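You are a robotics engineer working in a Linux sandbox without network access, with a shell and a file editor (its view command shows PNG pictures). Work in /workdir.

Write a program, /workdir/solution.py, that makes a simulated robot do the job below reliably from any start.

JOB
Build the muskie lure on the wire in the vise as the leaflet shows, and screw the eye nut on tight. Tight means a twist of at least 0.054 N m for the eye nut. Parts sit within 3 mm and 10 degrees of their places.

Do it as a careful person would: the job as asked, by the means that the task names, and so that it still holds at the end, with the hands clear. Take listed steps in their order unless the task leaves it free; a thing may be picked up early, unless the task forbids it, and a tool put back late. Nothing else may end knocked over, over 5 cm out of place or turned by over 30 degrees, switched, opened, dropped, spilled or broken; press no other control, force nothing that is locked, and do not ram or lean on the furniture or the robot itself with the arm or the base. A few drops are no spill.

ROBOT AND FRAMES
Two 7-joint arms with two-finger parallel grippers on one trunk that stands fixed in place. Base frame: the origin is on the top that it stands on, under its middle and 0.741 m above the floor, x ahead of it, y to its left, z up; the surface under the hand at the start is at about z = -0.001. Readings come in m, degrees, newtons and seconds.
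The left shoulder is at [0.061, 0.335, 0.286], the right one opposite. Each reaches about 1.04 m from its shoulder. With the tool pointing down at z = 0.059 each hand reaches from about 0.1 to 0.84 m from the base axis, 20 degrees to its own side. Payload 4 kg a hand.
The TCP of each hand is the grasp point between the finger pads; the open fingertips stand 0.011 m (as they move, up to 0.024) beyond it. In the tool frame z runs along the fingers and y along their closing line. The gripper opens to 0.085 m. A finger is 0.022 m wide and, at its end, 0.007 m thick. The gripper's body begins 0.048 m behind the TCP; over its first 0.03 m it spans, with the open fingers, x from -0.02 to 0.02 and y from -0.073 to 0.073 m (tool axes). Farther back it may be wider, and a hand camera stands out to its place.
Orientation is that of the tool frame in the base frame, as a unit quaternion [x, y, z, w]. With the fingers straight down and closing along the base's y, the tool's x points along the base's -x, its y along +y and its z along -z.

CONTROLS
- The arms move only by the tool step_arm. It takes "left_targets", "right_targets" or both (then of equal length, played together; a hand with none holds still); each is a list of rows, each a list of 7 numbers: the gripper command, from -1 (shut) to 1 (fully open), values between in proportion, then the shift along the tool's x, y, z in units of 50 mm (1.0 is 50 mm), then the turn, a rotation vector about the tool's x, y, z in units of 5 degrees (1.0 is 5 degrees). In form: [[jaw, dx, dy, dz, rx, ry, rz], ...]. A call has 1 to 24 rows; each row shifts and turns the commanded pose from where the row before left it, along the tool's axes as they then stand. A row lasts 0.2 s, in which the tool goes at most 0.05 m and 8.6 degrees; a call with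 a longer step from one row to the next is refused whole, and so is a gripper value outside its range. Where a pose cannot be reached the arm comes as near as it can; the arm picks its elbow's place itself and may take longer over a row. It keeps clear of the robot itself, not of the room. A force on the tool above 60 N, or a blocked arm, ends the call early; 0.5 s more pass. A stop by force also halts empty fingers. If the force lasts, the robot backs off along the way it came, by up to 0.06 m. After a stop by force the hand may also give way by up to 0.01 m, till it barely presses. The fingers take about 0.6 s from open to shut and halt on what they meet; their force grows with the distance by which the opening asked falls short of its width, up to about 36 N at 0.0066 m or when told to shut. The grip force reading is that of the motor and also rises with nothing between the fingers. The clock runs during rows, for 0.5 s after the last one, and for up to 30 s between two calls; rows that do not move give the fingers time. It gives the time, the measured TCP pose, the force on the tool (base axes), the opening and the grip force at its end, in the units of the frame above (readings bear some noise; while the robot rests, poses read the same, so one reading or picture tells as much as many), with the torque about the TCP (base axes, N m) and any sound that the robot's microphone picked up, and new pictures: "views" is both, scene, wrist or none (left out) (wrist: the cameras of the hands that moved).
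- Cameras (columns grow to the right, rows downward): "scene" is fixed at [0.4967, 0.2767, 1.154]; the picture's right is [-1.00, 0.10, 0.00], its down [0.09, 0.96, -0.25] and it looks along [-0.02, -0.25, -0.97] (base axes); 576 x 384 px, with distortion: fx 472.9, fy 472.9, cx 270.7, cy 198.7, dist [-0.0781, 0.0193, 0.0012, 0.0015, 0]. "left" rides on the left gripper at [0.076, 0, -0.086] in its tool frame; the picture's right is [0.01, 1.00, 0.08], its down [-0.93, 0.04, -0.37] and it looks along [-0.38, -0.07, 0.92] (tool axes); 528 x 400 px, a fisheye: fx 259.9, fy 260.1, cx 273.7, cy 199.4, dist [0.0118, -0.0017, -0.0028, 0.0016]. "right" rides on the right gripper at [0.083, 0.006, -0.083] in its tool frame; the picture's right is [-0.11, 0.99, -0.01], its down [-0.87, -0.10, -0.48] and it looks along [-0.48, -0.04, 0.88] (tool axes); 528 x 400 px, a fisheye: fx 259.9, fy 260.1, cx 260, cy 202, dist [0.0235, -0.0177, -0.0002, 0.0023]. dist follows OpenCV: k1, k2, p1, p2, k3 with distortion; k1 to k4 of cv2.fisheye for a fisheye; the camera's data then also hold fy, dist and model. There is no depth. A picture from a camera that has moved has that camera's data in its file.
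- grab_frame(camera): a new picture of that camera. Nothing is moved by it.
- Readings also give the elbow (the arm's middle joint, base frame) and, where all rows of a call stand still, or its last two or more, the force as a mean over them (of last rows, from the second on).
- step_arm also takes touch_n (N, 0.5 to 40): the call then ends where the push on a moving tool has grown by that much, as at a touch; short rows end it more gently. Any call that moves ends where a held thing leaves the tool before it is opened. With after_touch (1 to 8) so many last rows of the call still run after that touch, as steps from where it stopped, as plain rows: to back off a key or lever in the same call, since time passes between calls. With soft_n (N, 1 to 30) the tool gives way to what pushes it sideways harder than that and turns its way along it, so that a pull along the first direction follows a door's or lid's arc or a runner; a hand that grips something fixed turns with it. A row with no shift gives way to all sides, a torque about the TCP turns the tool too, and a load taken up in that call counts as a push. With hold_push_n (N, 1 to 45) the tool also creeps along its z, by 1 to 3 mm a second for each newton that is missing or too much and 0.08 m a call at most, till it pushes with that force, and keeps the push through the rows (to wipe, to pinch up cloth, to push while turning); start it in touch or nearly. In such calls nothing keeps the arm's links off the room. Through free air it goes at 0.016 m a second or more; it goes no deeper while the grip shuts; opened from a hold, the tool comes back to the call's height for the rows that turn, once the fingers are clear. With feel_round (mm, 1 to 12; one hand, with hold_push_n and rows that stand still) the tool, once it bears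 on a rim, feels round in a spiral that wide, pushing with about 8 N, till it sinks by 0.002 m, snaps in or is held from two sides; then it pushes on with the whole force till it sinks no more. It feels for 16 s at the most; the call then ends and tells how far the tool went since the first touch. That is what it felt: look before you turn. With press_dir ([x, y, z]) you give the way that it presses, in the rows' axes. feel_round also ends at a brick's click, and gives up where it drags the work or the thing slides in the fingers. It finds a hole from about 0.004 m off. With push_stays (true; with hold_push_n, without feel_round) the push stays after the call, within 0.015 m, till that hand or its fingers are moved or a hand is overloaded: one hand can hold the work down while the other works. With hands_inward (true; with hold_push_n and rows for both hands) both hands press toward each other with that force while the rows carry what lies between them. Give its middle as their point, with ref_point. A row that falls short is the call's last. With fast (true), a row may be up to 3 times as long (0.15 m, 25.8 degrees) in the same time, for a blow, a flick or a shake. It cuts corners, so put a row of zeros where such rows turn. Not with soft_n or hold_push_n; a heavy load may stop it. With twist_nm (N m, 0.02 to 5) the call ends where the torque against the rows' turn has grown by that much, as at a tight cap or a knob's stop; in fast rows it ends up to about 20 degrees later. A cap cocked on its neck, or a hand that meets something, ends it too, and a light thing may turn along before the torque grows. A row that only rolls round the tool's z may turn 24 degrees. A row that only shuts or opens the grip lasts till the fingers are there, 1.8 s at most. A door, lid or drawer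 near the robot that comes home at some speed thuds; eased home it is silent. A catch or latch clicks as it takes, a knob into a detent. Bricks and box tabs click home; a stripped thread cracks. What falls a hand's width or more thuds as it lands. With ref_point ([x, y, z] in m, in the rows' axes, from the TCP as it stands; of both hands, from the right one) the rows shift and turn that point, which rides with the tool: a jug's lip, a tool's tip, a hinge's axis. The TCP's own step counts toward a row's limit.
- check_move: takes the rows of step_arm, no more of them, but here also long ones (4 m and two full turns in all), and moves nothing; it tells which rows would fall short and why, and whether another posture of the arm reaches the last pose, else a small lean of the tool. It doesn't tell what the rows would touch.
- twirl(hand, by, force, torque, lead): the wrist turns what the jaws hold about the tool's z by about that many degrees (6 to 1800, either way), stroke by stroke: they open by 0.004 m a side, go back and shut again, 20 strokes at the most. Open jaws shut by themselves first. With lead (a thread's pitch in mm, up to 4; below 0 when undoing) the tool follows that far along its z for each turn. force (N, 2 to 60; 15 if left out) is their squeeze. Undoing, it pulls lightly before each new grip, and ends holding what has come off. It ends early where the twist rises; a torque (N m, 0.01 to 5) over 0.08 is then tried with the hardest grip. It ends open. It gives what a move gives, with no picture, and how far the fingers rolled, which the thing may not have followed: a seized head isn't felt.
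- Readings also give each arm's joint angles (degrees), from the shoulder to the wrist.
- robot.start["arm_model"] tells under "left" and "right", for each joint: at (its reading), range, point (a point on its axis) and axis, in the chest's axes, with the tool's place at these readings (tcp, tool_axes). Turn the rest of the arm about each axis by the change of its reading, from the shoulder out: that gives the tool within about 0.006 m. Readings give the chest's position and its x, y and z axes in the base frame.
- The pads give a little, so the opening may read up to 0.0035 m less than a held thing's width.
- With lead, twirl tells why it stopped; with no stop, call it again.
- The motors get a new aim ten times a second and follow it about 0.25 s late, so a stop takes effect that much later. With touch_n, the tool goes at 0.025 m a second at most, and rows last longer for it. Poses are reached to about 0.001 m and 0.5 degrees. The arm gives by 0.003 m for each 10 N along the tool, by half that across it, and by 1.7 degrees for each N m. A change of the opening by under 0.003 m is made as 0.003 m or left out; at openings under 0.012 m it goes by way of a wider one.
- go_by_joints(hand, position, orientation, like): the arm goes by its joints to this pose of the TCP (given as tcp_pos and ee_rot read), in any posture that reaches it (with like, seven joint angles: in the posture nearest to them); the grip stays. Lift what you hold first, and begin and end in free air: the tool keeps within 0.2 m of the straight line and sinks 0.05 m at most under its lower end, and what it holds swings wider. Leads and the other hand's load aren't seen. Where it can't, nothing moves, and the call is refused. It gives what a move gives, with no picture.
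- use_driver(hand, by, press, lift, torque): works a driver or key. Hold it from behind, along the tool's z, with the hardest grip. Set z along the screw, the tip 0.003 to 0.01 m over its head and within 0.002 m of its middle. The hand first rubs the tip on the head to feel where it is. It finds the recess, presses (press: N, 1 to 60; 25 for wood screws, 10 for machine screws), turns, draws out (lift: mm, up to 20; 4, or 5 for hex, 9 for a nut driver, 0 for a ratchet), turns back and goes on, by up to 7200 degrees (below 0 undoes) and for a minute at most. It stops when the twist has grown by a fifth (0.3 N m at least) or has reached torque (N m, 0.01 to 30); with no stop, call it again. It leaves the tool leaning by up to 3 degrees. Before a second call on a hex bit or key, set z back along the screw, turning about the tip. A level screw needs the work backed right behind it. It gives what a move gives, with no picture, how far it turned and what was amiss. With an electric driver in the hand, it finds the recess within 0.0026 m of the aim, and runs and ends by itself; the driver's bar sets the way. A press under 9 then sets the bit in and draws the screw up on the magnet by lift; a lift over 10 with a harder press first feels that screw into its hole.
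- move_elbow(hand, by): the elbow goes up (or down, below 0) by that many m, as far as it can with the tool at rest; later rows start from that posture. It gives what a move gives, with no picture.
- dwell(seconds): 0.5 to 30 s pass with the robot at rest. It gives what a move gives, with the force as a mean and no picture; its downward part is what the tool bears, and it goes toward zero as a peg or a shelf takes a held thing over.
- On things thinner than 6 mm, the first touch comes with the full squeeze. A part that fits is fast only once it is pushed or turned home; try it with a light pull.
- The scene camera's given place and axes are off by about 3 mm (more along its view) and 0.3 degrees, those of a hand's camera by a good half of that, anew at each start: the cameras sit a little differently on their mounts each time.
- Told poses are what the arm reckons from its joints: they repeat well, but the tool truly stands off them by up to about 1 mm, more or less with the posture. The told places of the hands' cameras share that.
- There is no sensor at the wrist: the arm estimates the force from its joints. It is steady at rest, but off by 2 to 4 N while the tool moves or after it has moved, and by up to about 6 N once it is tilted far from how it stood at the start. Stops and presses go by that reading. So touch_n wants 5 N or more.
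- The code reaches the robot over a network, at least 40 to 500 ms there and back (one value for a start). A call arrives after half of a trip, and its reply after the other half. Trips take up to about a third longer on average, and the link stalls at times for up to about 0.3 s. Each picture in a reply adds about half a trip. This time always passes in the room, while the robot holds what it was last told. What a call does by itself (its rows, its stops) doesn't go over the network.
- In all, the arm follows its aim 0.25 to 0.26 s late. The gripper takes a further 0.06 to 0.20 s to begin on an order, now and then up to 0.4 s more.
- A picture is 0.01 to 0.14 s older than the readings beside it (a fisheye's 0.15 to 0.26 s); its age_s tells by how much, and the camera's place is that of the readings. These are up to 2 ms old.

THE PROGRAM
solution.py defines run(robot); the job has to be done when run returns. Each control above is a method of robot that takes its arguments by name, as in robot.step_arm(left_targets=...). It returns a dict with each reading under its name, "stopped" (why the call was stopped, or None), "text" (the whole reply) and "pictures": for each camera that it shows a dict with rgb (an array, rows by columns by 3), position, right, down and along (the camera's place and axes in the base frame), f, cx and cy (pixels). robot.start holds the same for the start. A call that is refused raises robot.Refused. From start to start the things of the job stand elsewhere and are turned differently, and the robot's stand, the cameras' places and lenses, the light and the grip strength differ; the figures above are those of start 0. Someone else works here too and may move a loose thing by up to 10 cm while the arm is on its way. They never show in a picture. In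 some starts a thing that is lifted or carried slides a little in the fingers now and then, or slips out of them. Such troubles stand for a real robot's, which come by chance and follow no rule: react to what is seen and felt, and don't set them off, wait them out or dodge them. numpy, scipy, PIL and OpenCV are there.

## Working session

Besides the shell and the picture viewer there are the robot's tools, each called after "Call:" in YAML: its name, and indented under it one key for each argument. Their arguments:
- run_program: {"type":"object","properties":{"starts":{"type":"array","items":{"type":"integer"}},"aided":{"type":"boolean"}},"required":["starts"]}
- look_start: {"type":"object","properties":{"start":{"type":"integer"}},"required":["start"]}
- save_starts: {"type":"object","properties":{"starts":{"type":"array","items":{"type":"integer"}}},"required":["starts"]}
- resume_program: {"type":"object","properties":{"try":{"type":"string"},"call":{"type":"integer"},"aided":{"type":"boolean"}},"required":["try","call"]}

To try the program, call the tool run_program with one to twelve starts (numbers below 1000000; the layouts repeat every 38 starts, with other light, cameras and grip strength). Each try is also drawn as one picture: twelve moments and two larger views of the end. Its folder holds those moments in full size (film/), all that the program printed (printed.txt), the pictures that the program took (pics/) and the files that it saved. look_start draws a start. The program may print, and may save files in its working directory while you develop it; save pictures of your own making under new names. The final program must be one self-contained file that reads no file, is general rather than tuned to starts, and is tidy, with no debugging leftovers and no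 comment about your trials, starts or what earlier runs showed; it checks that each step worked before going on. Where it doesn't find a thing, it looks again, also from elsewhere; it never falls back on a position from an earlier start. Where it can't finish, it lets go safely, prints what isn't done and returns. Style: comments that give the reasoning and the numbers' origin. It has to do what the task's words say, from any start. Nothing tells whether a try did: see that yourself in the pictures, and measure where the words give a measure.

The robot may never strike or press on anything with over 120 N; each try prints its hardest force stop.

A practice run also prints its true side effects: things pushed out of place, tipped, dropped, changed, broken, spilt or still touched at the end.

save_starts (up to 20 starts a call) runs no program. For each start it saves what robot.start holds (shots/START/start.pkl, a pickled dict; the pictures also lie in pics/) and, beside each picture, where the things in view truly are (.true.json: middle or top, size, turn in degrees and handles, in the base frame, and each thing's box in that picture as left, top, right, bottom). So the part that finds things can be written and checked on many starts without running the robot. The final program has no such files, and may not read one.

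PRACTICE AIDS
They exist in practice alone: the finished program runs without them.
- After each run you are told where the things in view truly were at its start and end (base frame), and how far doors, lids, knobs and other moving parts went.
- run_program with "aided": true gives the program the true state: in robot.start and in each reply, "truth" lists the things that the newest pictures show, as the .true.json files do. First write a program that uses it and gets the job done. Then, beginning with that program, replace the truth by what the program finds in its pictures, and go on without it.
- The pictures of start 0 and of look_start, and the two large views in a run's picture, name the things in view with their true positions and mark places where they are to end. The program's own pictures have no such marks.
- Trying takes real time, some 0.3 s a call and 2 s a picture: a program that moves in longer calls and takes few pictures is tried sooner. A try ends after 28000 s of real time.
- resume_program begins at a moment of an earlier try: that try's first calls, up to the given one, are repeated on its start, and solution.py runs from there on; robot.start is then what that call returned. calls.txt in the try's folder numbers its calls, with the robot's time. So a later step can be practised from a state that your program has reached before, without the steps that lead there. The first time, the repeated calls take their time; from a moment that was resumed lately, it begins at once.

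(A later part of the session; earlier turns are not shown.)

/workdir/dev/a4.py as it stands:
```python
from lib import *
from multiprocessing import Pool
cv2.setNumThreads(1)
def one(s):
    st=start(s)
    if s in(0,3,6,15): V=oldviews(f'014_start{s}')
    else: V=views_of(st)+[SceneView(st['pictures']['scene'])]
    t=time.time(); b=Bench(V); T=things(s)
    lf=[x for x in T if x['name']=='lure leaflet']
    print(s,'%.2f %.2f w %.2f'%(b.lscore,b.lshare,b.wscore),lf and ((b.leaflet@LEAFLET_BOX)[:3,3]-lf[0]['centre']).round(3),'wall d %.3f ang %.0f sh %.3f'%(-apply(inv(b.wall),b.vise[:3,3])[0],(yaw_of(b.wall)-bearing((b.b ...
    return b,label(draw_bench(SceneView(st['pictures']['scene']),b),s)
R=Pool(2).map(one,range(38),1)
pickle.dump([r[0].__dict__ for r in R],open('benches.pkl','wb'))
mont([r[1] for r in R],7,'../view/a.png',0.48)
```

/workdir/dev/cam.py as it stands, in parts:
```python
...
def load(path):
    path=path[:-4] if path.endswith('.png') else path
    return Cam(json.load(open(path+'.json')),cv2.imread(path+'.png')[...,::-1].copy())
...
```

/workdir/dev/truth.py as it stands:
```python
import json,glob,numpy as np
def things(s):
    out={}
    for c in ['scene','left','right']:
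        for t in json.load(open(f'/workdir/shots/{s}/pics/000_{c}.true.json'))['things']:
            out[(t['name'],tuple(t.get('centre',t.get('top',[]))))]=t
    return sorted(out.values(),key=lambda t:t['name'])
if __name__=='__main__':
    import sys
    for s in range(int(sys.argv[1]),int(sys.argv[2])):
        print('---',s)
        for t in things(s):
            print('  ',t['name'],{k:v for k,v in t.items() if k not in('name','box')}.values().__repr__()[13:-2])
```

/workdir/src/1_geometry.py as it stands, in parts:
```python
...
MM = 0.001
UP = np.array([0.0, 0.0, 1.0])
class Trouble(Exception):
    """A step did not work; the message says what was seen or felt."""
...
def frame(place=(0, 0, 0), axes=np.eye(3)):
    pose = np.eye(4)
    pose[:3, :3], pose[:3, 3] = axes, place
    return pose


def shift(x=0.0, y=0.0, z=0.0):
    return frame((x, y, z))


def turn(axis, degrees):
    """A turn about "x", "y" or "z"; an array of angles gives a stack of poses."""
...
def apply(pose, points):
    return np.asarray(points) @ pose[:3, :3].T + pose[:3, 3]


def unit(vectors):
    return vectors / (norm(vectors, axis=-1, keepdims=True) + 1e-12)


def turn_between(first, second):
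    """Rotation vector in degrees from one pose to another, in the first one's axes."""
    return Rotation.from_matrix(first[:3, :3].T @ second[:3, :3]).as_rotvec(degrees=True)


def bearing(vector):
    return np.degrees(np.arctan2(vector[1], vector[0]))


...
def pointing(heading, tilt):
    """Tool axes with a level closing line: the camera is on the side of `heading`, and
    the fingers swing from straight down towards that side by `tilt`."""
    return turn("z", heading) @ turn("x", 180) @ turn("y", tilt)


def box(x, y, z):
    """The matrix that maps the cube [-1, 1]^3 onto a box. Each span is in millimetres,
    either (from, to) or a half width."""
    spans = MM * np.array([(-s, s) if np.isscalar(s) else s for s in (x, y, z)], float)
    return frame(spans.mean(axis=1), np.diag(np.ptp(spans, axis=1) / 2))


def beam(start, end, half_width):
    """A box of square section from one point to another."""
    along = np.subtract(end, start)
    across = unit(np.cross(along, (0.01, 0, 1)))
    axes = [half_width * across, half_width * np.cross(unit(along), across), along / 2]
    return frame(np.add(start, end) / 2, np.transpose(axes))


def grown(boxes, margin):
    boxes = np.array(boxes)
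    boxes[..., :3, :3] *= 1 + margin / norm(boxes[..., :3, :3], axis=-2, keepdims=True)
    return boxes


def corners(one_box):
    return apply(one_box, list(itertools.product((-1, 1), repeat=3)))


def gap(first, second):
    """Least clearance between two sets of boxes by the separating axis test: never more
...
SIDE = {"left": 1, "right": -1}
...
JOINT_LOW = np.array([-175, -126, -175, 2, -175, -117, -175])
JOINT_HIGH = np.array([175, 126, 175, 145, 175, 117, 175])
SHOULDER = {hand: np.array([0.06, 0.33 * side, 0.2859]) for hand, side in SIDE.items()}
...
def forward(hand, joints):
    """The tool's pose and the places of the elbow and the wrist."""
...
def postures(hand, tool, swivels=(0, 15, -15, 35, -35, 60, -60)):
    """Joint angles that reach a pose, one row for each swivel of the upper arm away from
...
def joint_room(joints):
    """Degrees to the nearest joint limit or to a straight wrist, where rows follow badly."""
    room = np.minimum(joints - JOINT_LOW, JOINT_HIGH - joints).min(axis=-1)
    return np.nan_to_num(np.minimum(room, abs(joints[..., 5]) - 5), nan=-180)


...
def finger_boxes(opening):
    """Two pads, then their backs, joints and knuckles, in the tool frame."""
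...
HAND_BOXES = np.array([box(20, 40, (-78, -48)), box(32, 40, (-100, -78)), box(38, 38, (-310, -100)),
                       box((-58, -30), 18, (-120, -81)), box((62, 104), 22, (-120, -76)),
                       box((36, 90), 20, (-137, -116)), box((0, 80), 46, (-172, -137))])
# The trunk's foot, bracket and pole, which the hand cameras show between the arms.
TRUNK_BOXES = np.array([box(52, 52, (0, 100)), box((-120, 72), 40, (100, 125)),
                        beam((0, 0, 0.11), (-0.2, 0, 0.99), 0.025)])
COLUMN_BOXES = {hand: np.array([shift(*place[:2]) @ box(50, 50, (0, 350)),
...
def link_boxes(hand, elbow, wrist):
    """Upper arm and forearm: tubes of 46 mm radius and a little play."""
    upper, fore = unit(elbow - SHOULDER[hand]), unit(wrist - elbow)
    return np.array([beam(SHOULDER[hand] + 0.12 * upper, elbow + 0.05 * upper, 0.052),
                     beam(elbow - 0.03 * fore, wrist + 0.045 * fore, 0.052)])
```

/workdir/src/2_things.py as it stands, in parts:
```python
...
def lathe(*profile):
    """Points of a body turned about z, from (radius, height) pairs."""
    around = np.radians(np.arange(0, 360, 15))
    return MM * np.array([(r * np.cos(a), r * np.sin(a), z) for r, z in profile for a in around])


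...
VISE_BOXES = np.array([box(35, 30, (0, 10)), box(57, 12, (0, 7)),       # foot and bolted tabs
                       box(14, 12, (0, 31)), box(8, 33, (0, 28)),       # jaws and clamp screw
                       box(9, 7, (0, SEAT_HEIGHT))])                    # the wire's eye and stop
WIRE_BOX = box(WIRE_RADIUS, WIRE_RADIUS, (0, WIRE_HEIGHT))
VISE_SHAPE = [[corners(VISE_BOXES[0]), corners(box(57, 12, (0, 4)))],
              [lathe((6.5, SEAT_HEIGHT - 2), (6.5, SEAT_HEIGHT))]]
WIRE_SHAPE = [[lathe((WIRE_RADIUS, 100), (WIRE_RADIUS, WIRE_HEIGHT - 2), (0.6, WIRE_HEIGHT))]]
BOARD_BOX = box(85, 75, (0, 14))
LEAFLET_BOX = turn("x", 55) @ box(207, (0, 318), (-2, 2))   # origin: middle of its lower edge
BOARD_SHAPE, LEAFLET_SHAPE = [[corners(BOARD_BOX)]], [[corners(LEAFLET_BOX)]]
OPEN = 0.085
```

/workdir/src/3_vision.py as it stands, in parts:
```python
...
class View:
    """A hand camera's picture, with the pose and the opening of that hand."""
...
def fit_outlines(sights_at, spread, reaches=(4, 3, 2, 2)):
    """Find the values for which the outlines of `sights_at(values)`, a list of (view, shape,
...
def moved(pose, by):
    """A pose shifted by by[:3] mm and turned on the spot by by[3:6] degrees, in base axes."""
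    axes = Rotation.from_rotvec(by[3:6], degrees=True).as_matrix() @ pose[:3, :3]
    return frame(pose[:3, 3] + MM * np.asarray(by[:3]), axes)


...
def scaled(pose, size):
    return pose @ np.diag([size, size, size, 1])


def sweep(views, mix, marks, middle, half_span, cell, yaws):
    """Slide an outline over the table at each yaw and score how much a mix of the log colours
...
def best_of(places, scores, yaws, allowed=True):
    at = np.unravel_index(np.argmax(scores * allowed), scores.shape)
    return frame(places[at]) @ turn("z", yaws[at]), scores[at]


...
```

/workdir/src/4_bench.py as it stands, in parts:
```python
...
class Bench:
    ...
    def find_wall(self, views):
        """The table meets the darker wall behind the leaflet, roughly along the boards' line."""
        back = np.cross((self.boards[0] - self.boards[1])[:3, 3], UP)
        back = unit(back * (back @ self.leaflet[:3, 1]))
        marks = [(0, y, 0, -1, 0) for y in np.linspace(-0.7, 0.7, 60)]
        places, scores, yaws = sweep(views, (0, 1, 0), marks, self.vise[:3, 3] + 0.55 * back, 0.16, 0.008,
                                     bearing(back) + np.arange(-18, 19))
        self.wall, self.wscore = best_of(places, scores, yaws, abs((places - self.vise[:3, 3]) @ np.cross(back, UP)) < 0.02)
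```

View /workdir/view/a.png

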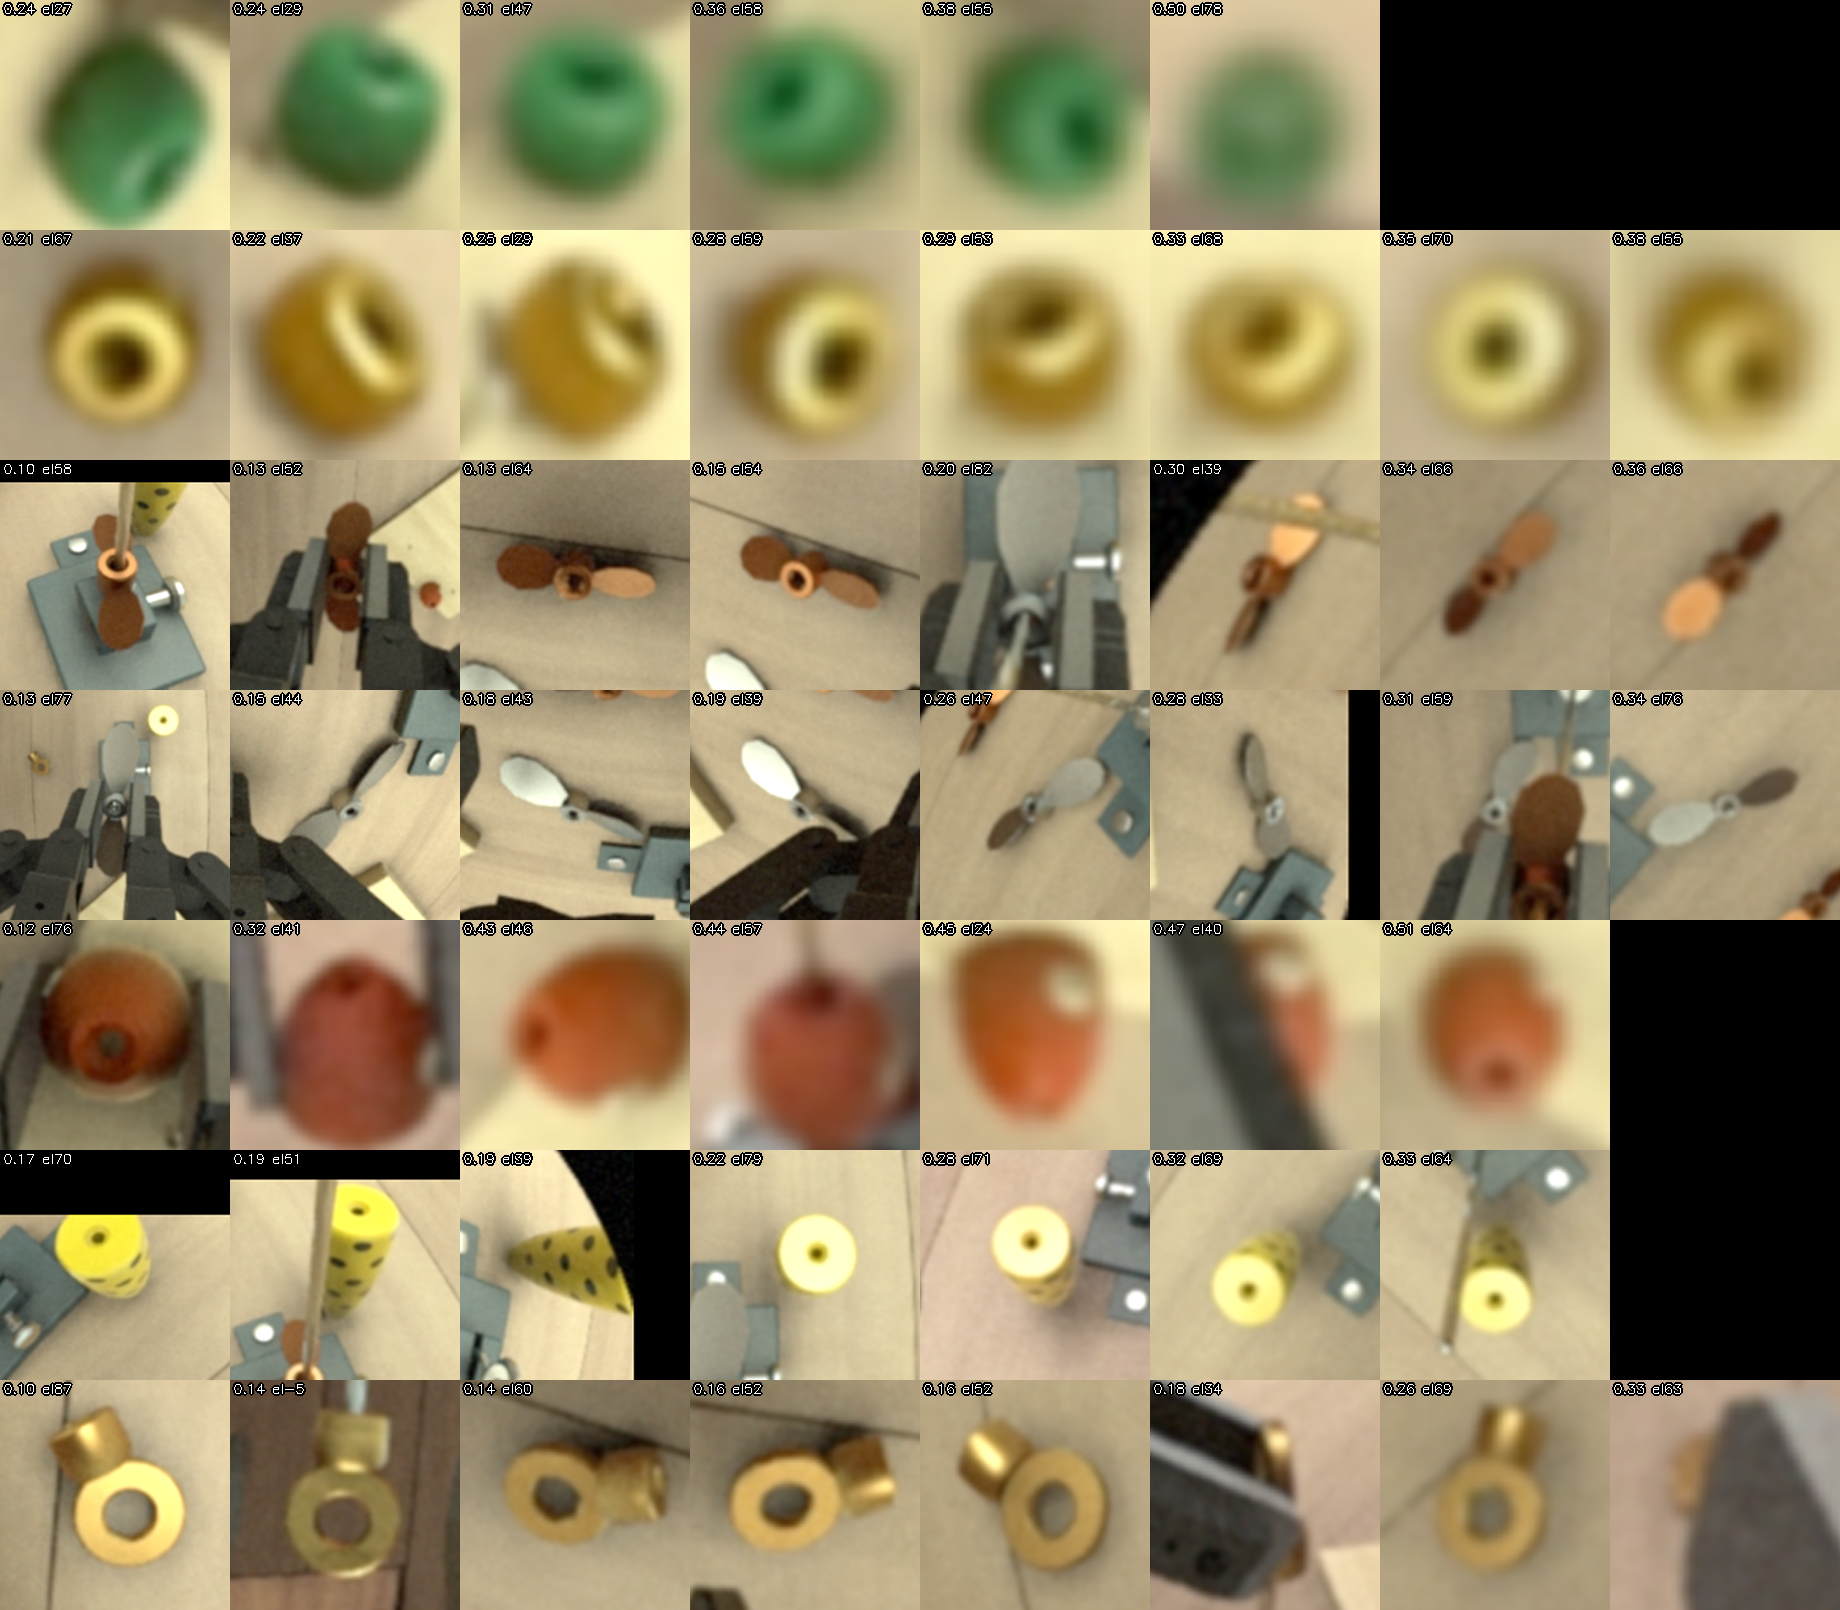

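```bash
cd /workdir/src && df -h /workdir | tail -1 && python - <<'E'
s=open('2_things.py').read()
a=s.index('BOARD_BOX =')
s=s[:a]+'''BOARD_BOX = box(85, 75, (0, 14))
# One peg is tall; a board's outline does not tell its ends apart, so both may be.
PEG_BOXES = np.array([shift(MM * x, MM * y) @ box(1.5, 1.5, (0, 43 if x * y < 0 else 22))
                      for x in (-45, 45) for y in (-40, 40)])
LEAFLET_BOX = turn("x", 60) @ box(207, (0, 300), 1)   # origin: middle of its lower edge
LEAFLET_STAND = box(190, (75, 195), (0, 130))
BOARD_SHAPE, LEAFLET_SHAPE = [[corners(BOARD_BOX)]], [[corners(LEAFLET_BOX)]]


@dataclass(eq=False)
class Kind:
    """A kind of part. Its origin is the lower mouth of its bore, and z runs up the wire."""
    name: str
    shape: list
    width: float        # between the pads
    waist: float        # height at which the pads take it
    rests: list         # ways in which it can lie, as turns about x from upright
    is_round: bool      # if not, the pads have to close along its y
    best_tilt: float    # of the tool, with the part upright

    @cached_property
    def points(self):
        return np.vstack(self.shape[0])

    @cached_property
    def height(self):
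        return self.points[:, 2].max()

    @cached_property
    def hull(self):
        return box(*np.transpose([self.points.min(axis=0), self.points.max(axis=0)]) / MM)


@dataclass(eq=False)
class Part:
    kind: Kind
    pose: np.ndarray


def bead(radius, height):
    return [[lathe(*((radius * (1 - 0.24 * t * t), height * (1 + t) / 2) for t in np.linspace(-1, 1, 5)))]]


def propeller(reach, breadth):
    """A hub and two flat oval blades, pitched against each other."""
    oval = lathe((1, -0.4), (1, 0.4)) * ((reach - 4) / 2, breadth / 2, 1)
    blade = shift(MM * (reach + 4) / 2, 0, 6 * MM) @ turn("x", 25)
    return [[lathe((6, 0), (6, 12)), apply(blade, oval), apply(turn("z", 180) @ blade, oval)]]


EYE = shift(z=21 * MM) @ turn("x", 90)
# At 30 degrees of tilt the wire passes between the palm and the camera, so a part can be led
# down it, and the camera looks into the bore. The tall body shows its foot only to an upright
# tool. The nut lies flat, and the quarter turn is shared between taking it and setting it on.
GREEN_BEAD = Kind("green bead", bead(8.4, 14), 16.8, 7, [0, 90], True, 30)
BRASS_BEAD = Kind("brass bead", bead(7.3, 11), 14.6, 5.5, [0, 90], True, 30)
COPPER_PROPELLER = Kind("copper propeller", propeller(26, 14), 12, 6, [0], False, 30)
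STEEL_PROPELLER = Kind("steel propeller", propeller(38, 18), 12, 6, [0], False, 30)
BODY = Kind("spotted body", [[lathe((6, 0), (9.5, 15), (12.8, 35), (14.7, 55), (15, 70))]],
            30, 62, [0, 83], True, 0)
HEAD = Kind("red head", [[lathe((15, 0), (14.8, 7), (13, 16), (10, 24), (6, 30))]],
            30, 6, [0, 104], True, 15)
NUT = Kind("eye nut", [[lathe((7, 0), (7, 11)), apply(EYE, lathe((11, -2), (11, 2)))],
                       [apply(EYE, lathe((4.8, -0.1), (4.8, 0.1)))]], 22, 21, [103], False, -65)
# The leaflet's steps 2 to 8, from the bottom up; step 9 is the nut.
LURE = [GREEN_BEAD, COPPER_PROPELLER, BRASS_BEAD, BODY, BRASS_BEAD, HEAD, STEEL_PROPELLER]


'''
open('2_things.py','w').write(s)
s=open('4_bench.py').read()
s=s.replace('''        places, scores, yaws = sweep(views, (0, 1, 0), marks, self.vise[:3, 3] + 0.55 * back, 0.16, 0.008,
                                     bearing(back) + np.arange(-18, 19))
        self.wall, self.wscore = best_of(places, scores, yaws, abs((places - self.vise[:3, 3]) @ np.cross(back, UP)) < 0.02)
''','''        self.wall, self.wscore = best_of(*sweep(views, (0, 1, 0), marks, self.vise[:3, 3] + 0.57 * back, 0.05, 0.008,
                                                bearing(back) + np.arange(-24, 25)))

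    def refine(self, views_by_hand):
        """Fit the vise, the boards and a small turn of each camera to all views together. The turn
        is about the fingertips, where mount_shift has already put things right. Gives the turns."""
        shapes, rough = [VISE_SHAPE, BOARD_SHAPE, BOARD_SHAPE], [self.vise, *self.boards]

        def unpack(values):
            poses = [moved(pose, (x, y, values[0], 0, 0, yaw))
                     for pose, (x, y, yaw) in zip(rough, values[2:11].reshape(3, 3))]
            turns = [moved(np.eye(4), (0, 0, 0, *by)) for by in values[11:].reshape(2, 3)]
            return poses, self.size * (1 + values[1] / 100), dict(zip(views_by_hand, turns))

        def sights_at(values):
            poses, size, turns = unpack(values)
            return [(view, shape, view.tool @ turns[hand].T @ inv(view.tool) @ scaled(pose, size))
                    for hand, views in views_by_hand.items() for view in views
                    for shape, pose in zip(shapes, poses)]

        values, self.rshare = fit_outlines(sights_at, [4, 3] + [3, 3, 2] * 3 + [0.2] * 6, (4, 3, 2, 2, 2))
        (self.vise, *self.boards), self.size, turns = unpack(values)
        return turns

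    @property
    def table(self):
        return self.vise[2, 3]

    def boxes(self):
        """All fixed obstacles, each grown by what its place may be off."""
        vise, boards = scaled(self.vise, self.size), [scaled(board, self.size) for board in self.boards]
        return np.array([shift(z=self.table) @ box(2000, 2000, (-500, 0)),
                         *(vise @ VISE_BOXES), grown(vise @ WIRE_BOX, MM),
                         *(board @ BOARD_BOX for board in boards),
                         *(grown(board @ peg, MM) for board in boards for peg in PEG_BOXES),
                         *grown([self.leaflet @ LEAFLET_BOX, self.leaflet @ LEAFLET_STAND], 10 * MM),
                         self.wall @ box((-30, 500), 2000, 2000)])
''')
open('4_bench.py','w').write(s)
s=open('1_geometry.py').read()
s=s.replace('''# The trunk's foot, bracket and pole, which the hand cameras show between the arms.''','''# The trunk's foot, bracket, pole and head, which the cameras show between the arms.''').replace('''beam((0, 0, 0.11), (-0.2, 0, 0.99), 0.025)])''','''beam((0, 0, 0.11), (-0.2, 0, 0.99), 0.025), box((-280, -50), 130, (620, 950))])''')
open('1_geometry.py','w').write(s)
E
cat > 6_arm.py <<'E'
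# ---------------------------------------------------------------- moving an arm
OPEN = 0.085
OVER_PARTS = 0.095   # the body, standing on a board, is the tallest loose thing


class Arm:
    """One arm. `job` holds the newest readings and knows what is in the way."""

    def __init__(self, job, hand):
        self.job, self.hand = job, hand
        self.jaw = 1.0
        self.mount_error = np.eye(4)
        self.camera = None    # pose of the camera in the tool frame
        self.held = None      # a Part, with its pose in the tool frame
        self.tip = None       # the wire's tip as this arm reckons it
        self.parked = False

    def reading(self, name):
        return np.array(self.job.readings[f"{self.hand}_{name}"])

    @property
    def pose(self):
        return frame(self.reading("tcp_pos"), Rotation.from_quat(self.reading("ee_rot")).as_matrix())

    @property
    def joints(self):
        return self.reading("joint angles")

    @property
    def opening(self):
        return float(self.reading("opening"))

    def hand_boxes(self, opening):
        """The hand in the tool frame; all but the pads keeps 3 mm of extra room."""
        fingers = finger_boxes(opening)
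        return np.vstack([fingers[:4], grown(fingers[4:], 1.5 * MM), grown(HAND_BOXES, 3 * MM)])

    def boxes(self):
        tool, elbow, wrist = forward(self.hand, self.joints)
        return np.vstack([tool @ self.hand_boxes(self.opening), link_boxes(self.hand, elbow, wrist)])

    # ---- straight moves

    def rows(self, goals, step=0.04):
        """Rows from the measured pose through `goals`. Starting from the measured pose makes up
        for whatever the last move fell short."""
        rows, start = [], self.pose
        for goal in goals:
            way, swing = (goal - start)[:3, 3], turn_between(start, goal)
            count = int(max(norm(way) / step, norm(swing) / 8)) + 1
            for k in range(count):
                axes = start[:3, :3] @ Rotation.from_rotvec(swing * k / count, degrees=True).as_matrix()
                rows.append([self.jaw, *(way @ axes / count / 0.05).tolist(), *(swing / count / 5).tolist()])
            start = goal
        return rows

    def still(self, count):
        return [[self.jaw, 0, 0, 0, 0, 0, 0]] * count

    def play(self, rows, **options):
        """Gives the last reply. Only a guarded move may end early."""
        for first in range(0, len(rows), 24):
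            reply = self.job.call("step_arm", **{f"{self.hand}_targets": rows[first:first + 24]}, **options)
            if reply["stopped"] and "touch_n" not in options:
                raise Trouble(f"the {self.hand} arm was stopped: {reply['stopped']}")
            if reply["stopped"]:
                break
        return reply

    def move(self, *goals, step=0.03):
        self.play(self.rows(goals, step))

    def feel_to(self, goal, step=0.004, newtons=7):
        """Move slowly; tells whether something was touched on the way."""
        return bool(self.play(self.rows([goal], step), touch_n=newtons)["stopped"])

    def grip(self, opening):
        self.jaw = float(np.clip(2 * opening / OPEN - 1, -1, 1))
        self.play(self.still(2))

    def view(self, reply):
        return View(reply["pictures"][self.hand], self.pose, self.opening, self.mount_error)

    def look(self):
        """A picture is a quarter of a second old, so the hand rests first."""
        return self.view(self.play(self.still(2), views="wrist"))

    # ---- choosing postures

    def reach(self, poses, hand_boxes, obstacles):
        """How awkward it is to go through `poses` by straight moves, and the joint angles to begin
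        with. The cost is infinite where the arm falls short or would touch something."""
        options = np.array([postures(self.hand, pose) for pose in poses])
        room = joint_room(options).min(axis=0)
        sweeps = np.nan_to_num(abs(np.diff(options, axis=0))).max(axis=(0, 2), initial=0)
        costs = np.maximum(25 - room, 0) / 8 + abs(options[0, :, 2]) / 25 + sweeps / 40
        usable = [k for k in np.argsort(costs) if room[k] > 5 and sweeps[k] < 60]
        clearance = np.inf
        tops = obstacles[:, 2, 3] + abs(obstacles[:, 2, :3]).sum(axis=1)
        for pose in poses[::-1] if usable else []:
            hand = pose @ hand_boxes
            # What lies wholly under the hand, as the surface that it picks from, does not count.
            lowest = (hand[:, 2, 3] - abs(hand[:, 2, :3]).sum(axis=1)).min()
            clearance = min(clearance, gap(hand, obstacles[tops > lowest - 0.5 * MM]))
            if clearance < 0.5 * MM:
                return np.inf, None
        for k in usable:
            links = np.vstack([link_boxes(self.hand, *forward(self.hand, q)[1:]) for q in options[:, k]])
            if gap(links, obstacles[1:]) > 0.005:
                return costs[k] + 8 * np.exp(-clearance / 0.004), options[0, k]
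        return np.inf, None

    def way_cost(self, joints, start=None):
        return abs(joints - (self.joints if start is None else start)).max() / 120

    def viewpoint(self, eye, target):
        """Cost and joint angles for looking from `eye` at `target`, over the fingers."""
        wanted = apply(frame(axes=self.camera[:3, :3]) @ turn("x", 8), UP)
        obstacles, best = self.job.obstacles(self, in_transit=True), (np.inf, None)
        for heading, tilt in itertools.product(range(0, 360, 20), range(-15, 76, 15)):
            tool = pointing(heading, tilt)
            off = np.degrees(np.arccos(unit(target - eye) @ apply(tool, wanted)))
            if off < 25:
                tool[:3, 3] = eye - apply(tool, self.camera[:3, 3])
                cost, joints = self.reach([tool], grown(self.hand_boxes(OPEN), 0.012), obstacles)
                if joints is not None and cost + off / 15 + self.way_cost(joints) < best[0]:
                    best = cost + off / 15 + self.way_cost(joints), joints
        return best

    # ---- long moves

    def route(self, goal):
        """Joint angles to pass on the way to `goal`, with straight legs in joint space."""
        start, obstacles = self.joints, self.job.obstacles(self, in_transit=True)
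        hand = self.hand_boxes(self.opening)
        if self.held:
            hand = np.vstack([hand, [self.job.hull(self.held)]])

        def free(a, b):
            steps = np.linspace(a, b, int(abs(a - b).max() / 1.5) + 2)
            for joints in (*steps[4::8], *steps):
                tool, elbow, wrist = forward(self.hand, joints)
                # 2 cm of room, and less only while leaving or nearing an end
                wanted = MM * min(20, abs(joints - start).max() / 2 - 2, abs(joints - goal).max() / 2 - 2)
                if (gap(tool @ hand, obstacles) < wanted
                        or gap(link_boxes(self.hand, elbow, wrist), obstacles[1:]) < min(slack, 0)):
                    return False
            return True

        slack = gap(self.boxes()[-2:], obstacles[1:]) - 2 * MM   # an arm may start close by the wall
        if free(start, goal):
            return [goal]
        # Try detours that raise the upper arm and the forearm: short ones first, then wilder ones.
        random = np.random.default_rng(0)
        for wild in (5, 15, 30, 50):
            shares = np.sort(random.random((150, 2, 1)) ** [[2], [0.5]], axis=1)
            vias = start + shares * (goal - start) + wild * random.normal(size=(150, 2, 7)) * (1, .3, .3, .5, 1, 1, 1)
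            vias -= random.random((150, 1, 7)) * (0, 20, 0, 35, 0, 0, 0)
            routes = [[start, *pair, goal] for pair in np.clip(vias, JOINT_LOW + 8, JOINT_HIGH - 8)]
            for route in sorted(routes, key=lambda legs: norm(np.diff(legs, axis=0), axis=1).sum()):
                if all(free(a, b) for a, b in itertools.pairwise(route)):
                    return route[1:]
        raise Trouble(f"the {self.hand} arm finds no free way")

    def travel(self, goal):
        """go_by_joints may stray on a long way, so it gets short pieces. Where it refuses one,
        rows trace the same path."""
        self.parked = False
        for a, b in itertools.pairwise([self.joints, *self.route(goal)]):
            stops = np.linspace(a, b, int(abs(a - b).max() / (35 if self.held else 50)) + 2)
            for last, joints in itertools.pairwise(stops):
                tool = forward(self.hand, joints)[0]
                try:
                    reply = self.job.call("go_by_joints", hand=self.hand, position=tool[:3, 3].tolist(),
                                          orientation=Rotation.from_matrix(tool[:3, :3]).as_quat().tolist(),
                                          like=joints.tolist())
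                except self.job.robot.Refused:
                    self.move(*(forward(self.hand, q)[0] for q in np.linspace(last, joints, 9)[1:]))
                    continue
                if reply["stopped"]:
                    raise Trouble(f"the {self.hand} arm was stopped: {reply['stopped']}")

    def rise(self):
        """Straight up, till the hand and its load are over all loose things."""
        boxes = [*self.hand_boxes(self.opening), *([self.job.hull(self.held)] if self.held else [])]
        lowest = min(corners(self.pose @ piece)[:, 2].min() for piece in boxes)
        lift = self.job.bench.table + OVER_PARTS + 0.02 - lowest
        if lift > 0.005:
            self.move(shift(z=lift) @ self.pose, step=0.02)

    def park(self):
        """Swing out of the other arm's way, as far as the wall allows."""
        if self.parked:
            return
        for outward in range(90, -40, -15):
            heading = outward * SIDE[self.hand]
            tool = shift(*SHOULDER[self.hand][:2], 0.43) @ pointing(heading, 0) @ shift(0.36)
            _, joints = self.reach([tool], grown(self.hand_boxes(OPEN), 0.03), self.job.obstacles(self))
            if joints is not None:
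                self.travel(joints)
                break
        self.parked = True


E
cd ../dev; export OMP_NUM_THREADS=1 OPENBLAS_NUM_THREADS=1;  python a4.py | sort -n | awk '{printf "%s | ", $0; if(NR%2==0) print ""}' | sed 's/wall //g'; python - <<'E'
from lib import *
B=pickle.load(open('benches.pkl','rb')); P=[];Q=[]
for s in range(38):
    b=B[s]; T=frame(b['vise'][:3,3],b['wall'][:3,:3])
    P+=[apply(inv(T),t['centre']) for t in things(s) if t['name'] not in('peg board','lure leaflet')]; Q+=[apply(inv(T),x[:3,3]) for x in b['boards']]
print(np.percentile(P,[0,1,5,25,50,75,95,99,100],axis=0).T); print(np.percentile(abs(np.array(Q)),[0,50,100],axis=0).T)
E
```

```text
/dev/vda        252G  1.7G   80G   3% /
0 0.56 0.79 w 0.40 [ 0.008  0.019 -0.006] d 0.571 ang 10 sh 0.145 | 1 0.39 0.64 w 0.20 [-0.025 -0.001  0.001] d 0.568 ang -2 sh 0.731 | 
2 0.37 0.64 w 0.19 [-0.02  -0.006 -0.002] d 0.569 ang -4 sh 0.780 | 3 0.47 0.78 w 0.27 [] d 0.571 ang 13 sh 0.173 | 
4 0.46 0.65 w 0.13 [-0.001 -0.023 -0.   ] d 0.584 ang -4 sh 0.082 | 5 0.47 0.75 w 0.15 [ 0.009 -0.016  0.002] d 0.611 ang -2 sh 0.186 | 
6 0.59 0.77 w 0.26 [ 0.007  0.018 -0.002] d 0.570 ang 3 sh 0.141 | 7 0.48 0.77 w 0.25 [-0.018 -0.012  0.002] d 0.562 ang 4 sh 0.678 | 
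8 0.34 0.82 w 0.28 [] d 0.581 ang 4 sh 0.263 | 9 0.36 0.55 w 0.13 [-0.016 -0.003  0.   ] d 0.564 ang -9 sh 0.703 | 
10 0.42 0.74 w 0.39 [] d 0.572 ang 10 sh 0.295 | 11 0.47 0.63 w 0.18 [ 0.008  0.017 -0.006] d 0.572 ang -7 sh 0.111 | 
12 0.46 0.63 w 0.17 [-0.017 -0.011 -0.003] d 0.565 ang 4 sh 0.732 | 13 0.32 0.80 w 0.16 [-0.006 -0.021  0.002] d 0.528 ang -1 sh 0.154 | 
14 0.49 0.69 w 0.12 [] d 0.577 ang 24 sh 0.132 | 15 0.51 0.58 w 0.37 [-0.004  0.022 -0.   ] d 0.564 ang -2 sh 0.193 | 
16 0.45 0.87 w 0.32 [] d 0.569 ang -9 sh 0.173 | 17 0.41 0.56 w 0.19 [-0.013  0.015 -0.004] d 0.562 ang -8 sh 0.420 | 
18 0.40 0.66 w 0.28 [] d 0.572 ang -16 sh 0.194 | 19 0.48 0.64 w 0.20 [-0.019 -0.007  0.001] d 0.567 ang -16 sh 0.592 | 
20 0.40 0.80 w 0.19 [ 0.016 -0.013 -0.001] d 0.565 ang -21 sh 0.266 | 21 0.30 0.54 w 0.19 [-0.021 -0.006  0.001] d 0.578 ang -9 sh 0.750 | 
22 0.41 0.64 w 0.17 [ 0.012 -0.028  0.007] d 0.570 ang -1 sh 0.145 | 23 0.41 0.53 w 0.26 [-0.001  0.015 -0.001] d 0.571 ang -5 sh 0.181 | 
24 0.27 0.66 w 0.30 [] d 0.563 ang 17 sh 0.319 | 25 0.45 0.53 w 0.20 [-0.016  0.008 -0.003] d 0.567 ang 14 sh 0.707 | 
26 0.45 0.54 w 0.17 [-0.016 -0.003 -0.009] d 0.578 ang 12 sh 0.724 | 27 0.46 0.51 w 0.08 [ 0.008 -0.017  0.007] d 0.584 ang -14 sh 0.444 | 
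28 0.44 0.60 w 0.12 [-0.006  0.016  0.001] d 0.572 ang 19 sh 0.224 | 29 0.32 0.78 w 0.10 [-0.021  0.     0.   ] d 0.545 ang -6 sh 0.640 | 
30 0.35 0.62 w 0.17 [ 0.003  0.019 -0.007] d 0.576 ang -2 sh 0.175 | 31 0.43 0.72 w 0.25 [] d 0.572 ang 12 sh 0.164 | 
32 0.37 0.65 w 0.23 [-0.017 -0.001 -0.005] d 0.586 ang -2 sh 0.808 | 33 0.43 0.78 w 0.24 [] d 0.562 ang -1 sh 0.186 | 
34 0.34 0.74 w 0.19 [] d 0.574 ang -2 sh 0.172 | 35 0.46 0.48 w 0.10 [-0.003  0.025 -0.001] d 0.630 ang -6 sh 0.130 | 
36 0.45 0.64 w 0.24 [-0.02   0.007 -0.   ] d 0.566 ang -2 sh 0.666 | 37 0.42 0.76 w 0.16 [ 0.     0.015 -0.003] d 0.566 ang -7 sh 0.144 | 
[[-0.2276 -0.1984 -0.1389 -0.0665  0.0326  0.1064  0.1567  0.2258  0.2619]
 [-0.3523 -0.3371 -0.2956 -0.1021  0.0025  0.0956  0.2782  0.3395  0.394 ]
 [-0.0039 -0.0039  0.0021  0.0054  0.0092  0.0174  0.0383  0.0503  0.0575]]
[[0.0022 0.0362 0.1753]
 [0.1426 0.2188 0.2924]
 [0.     0.     0.    ]]
```

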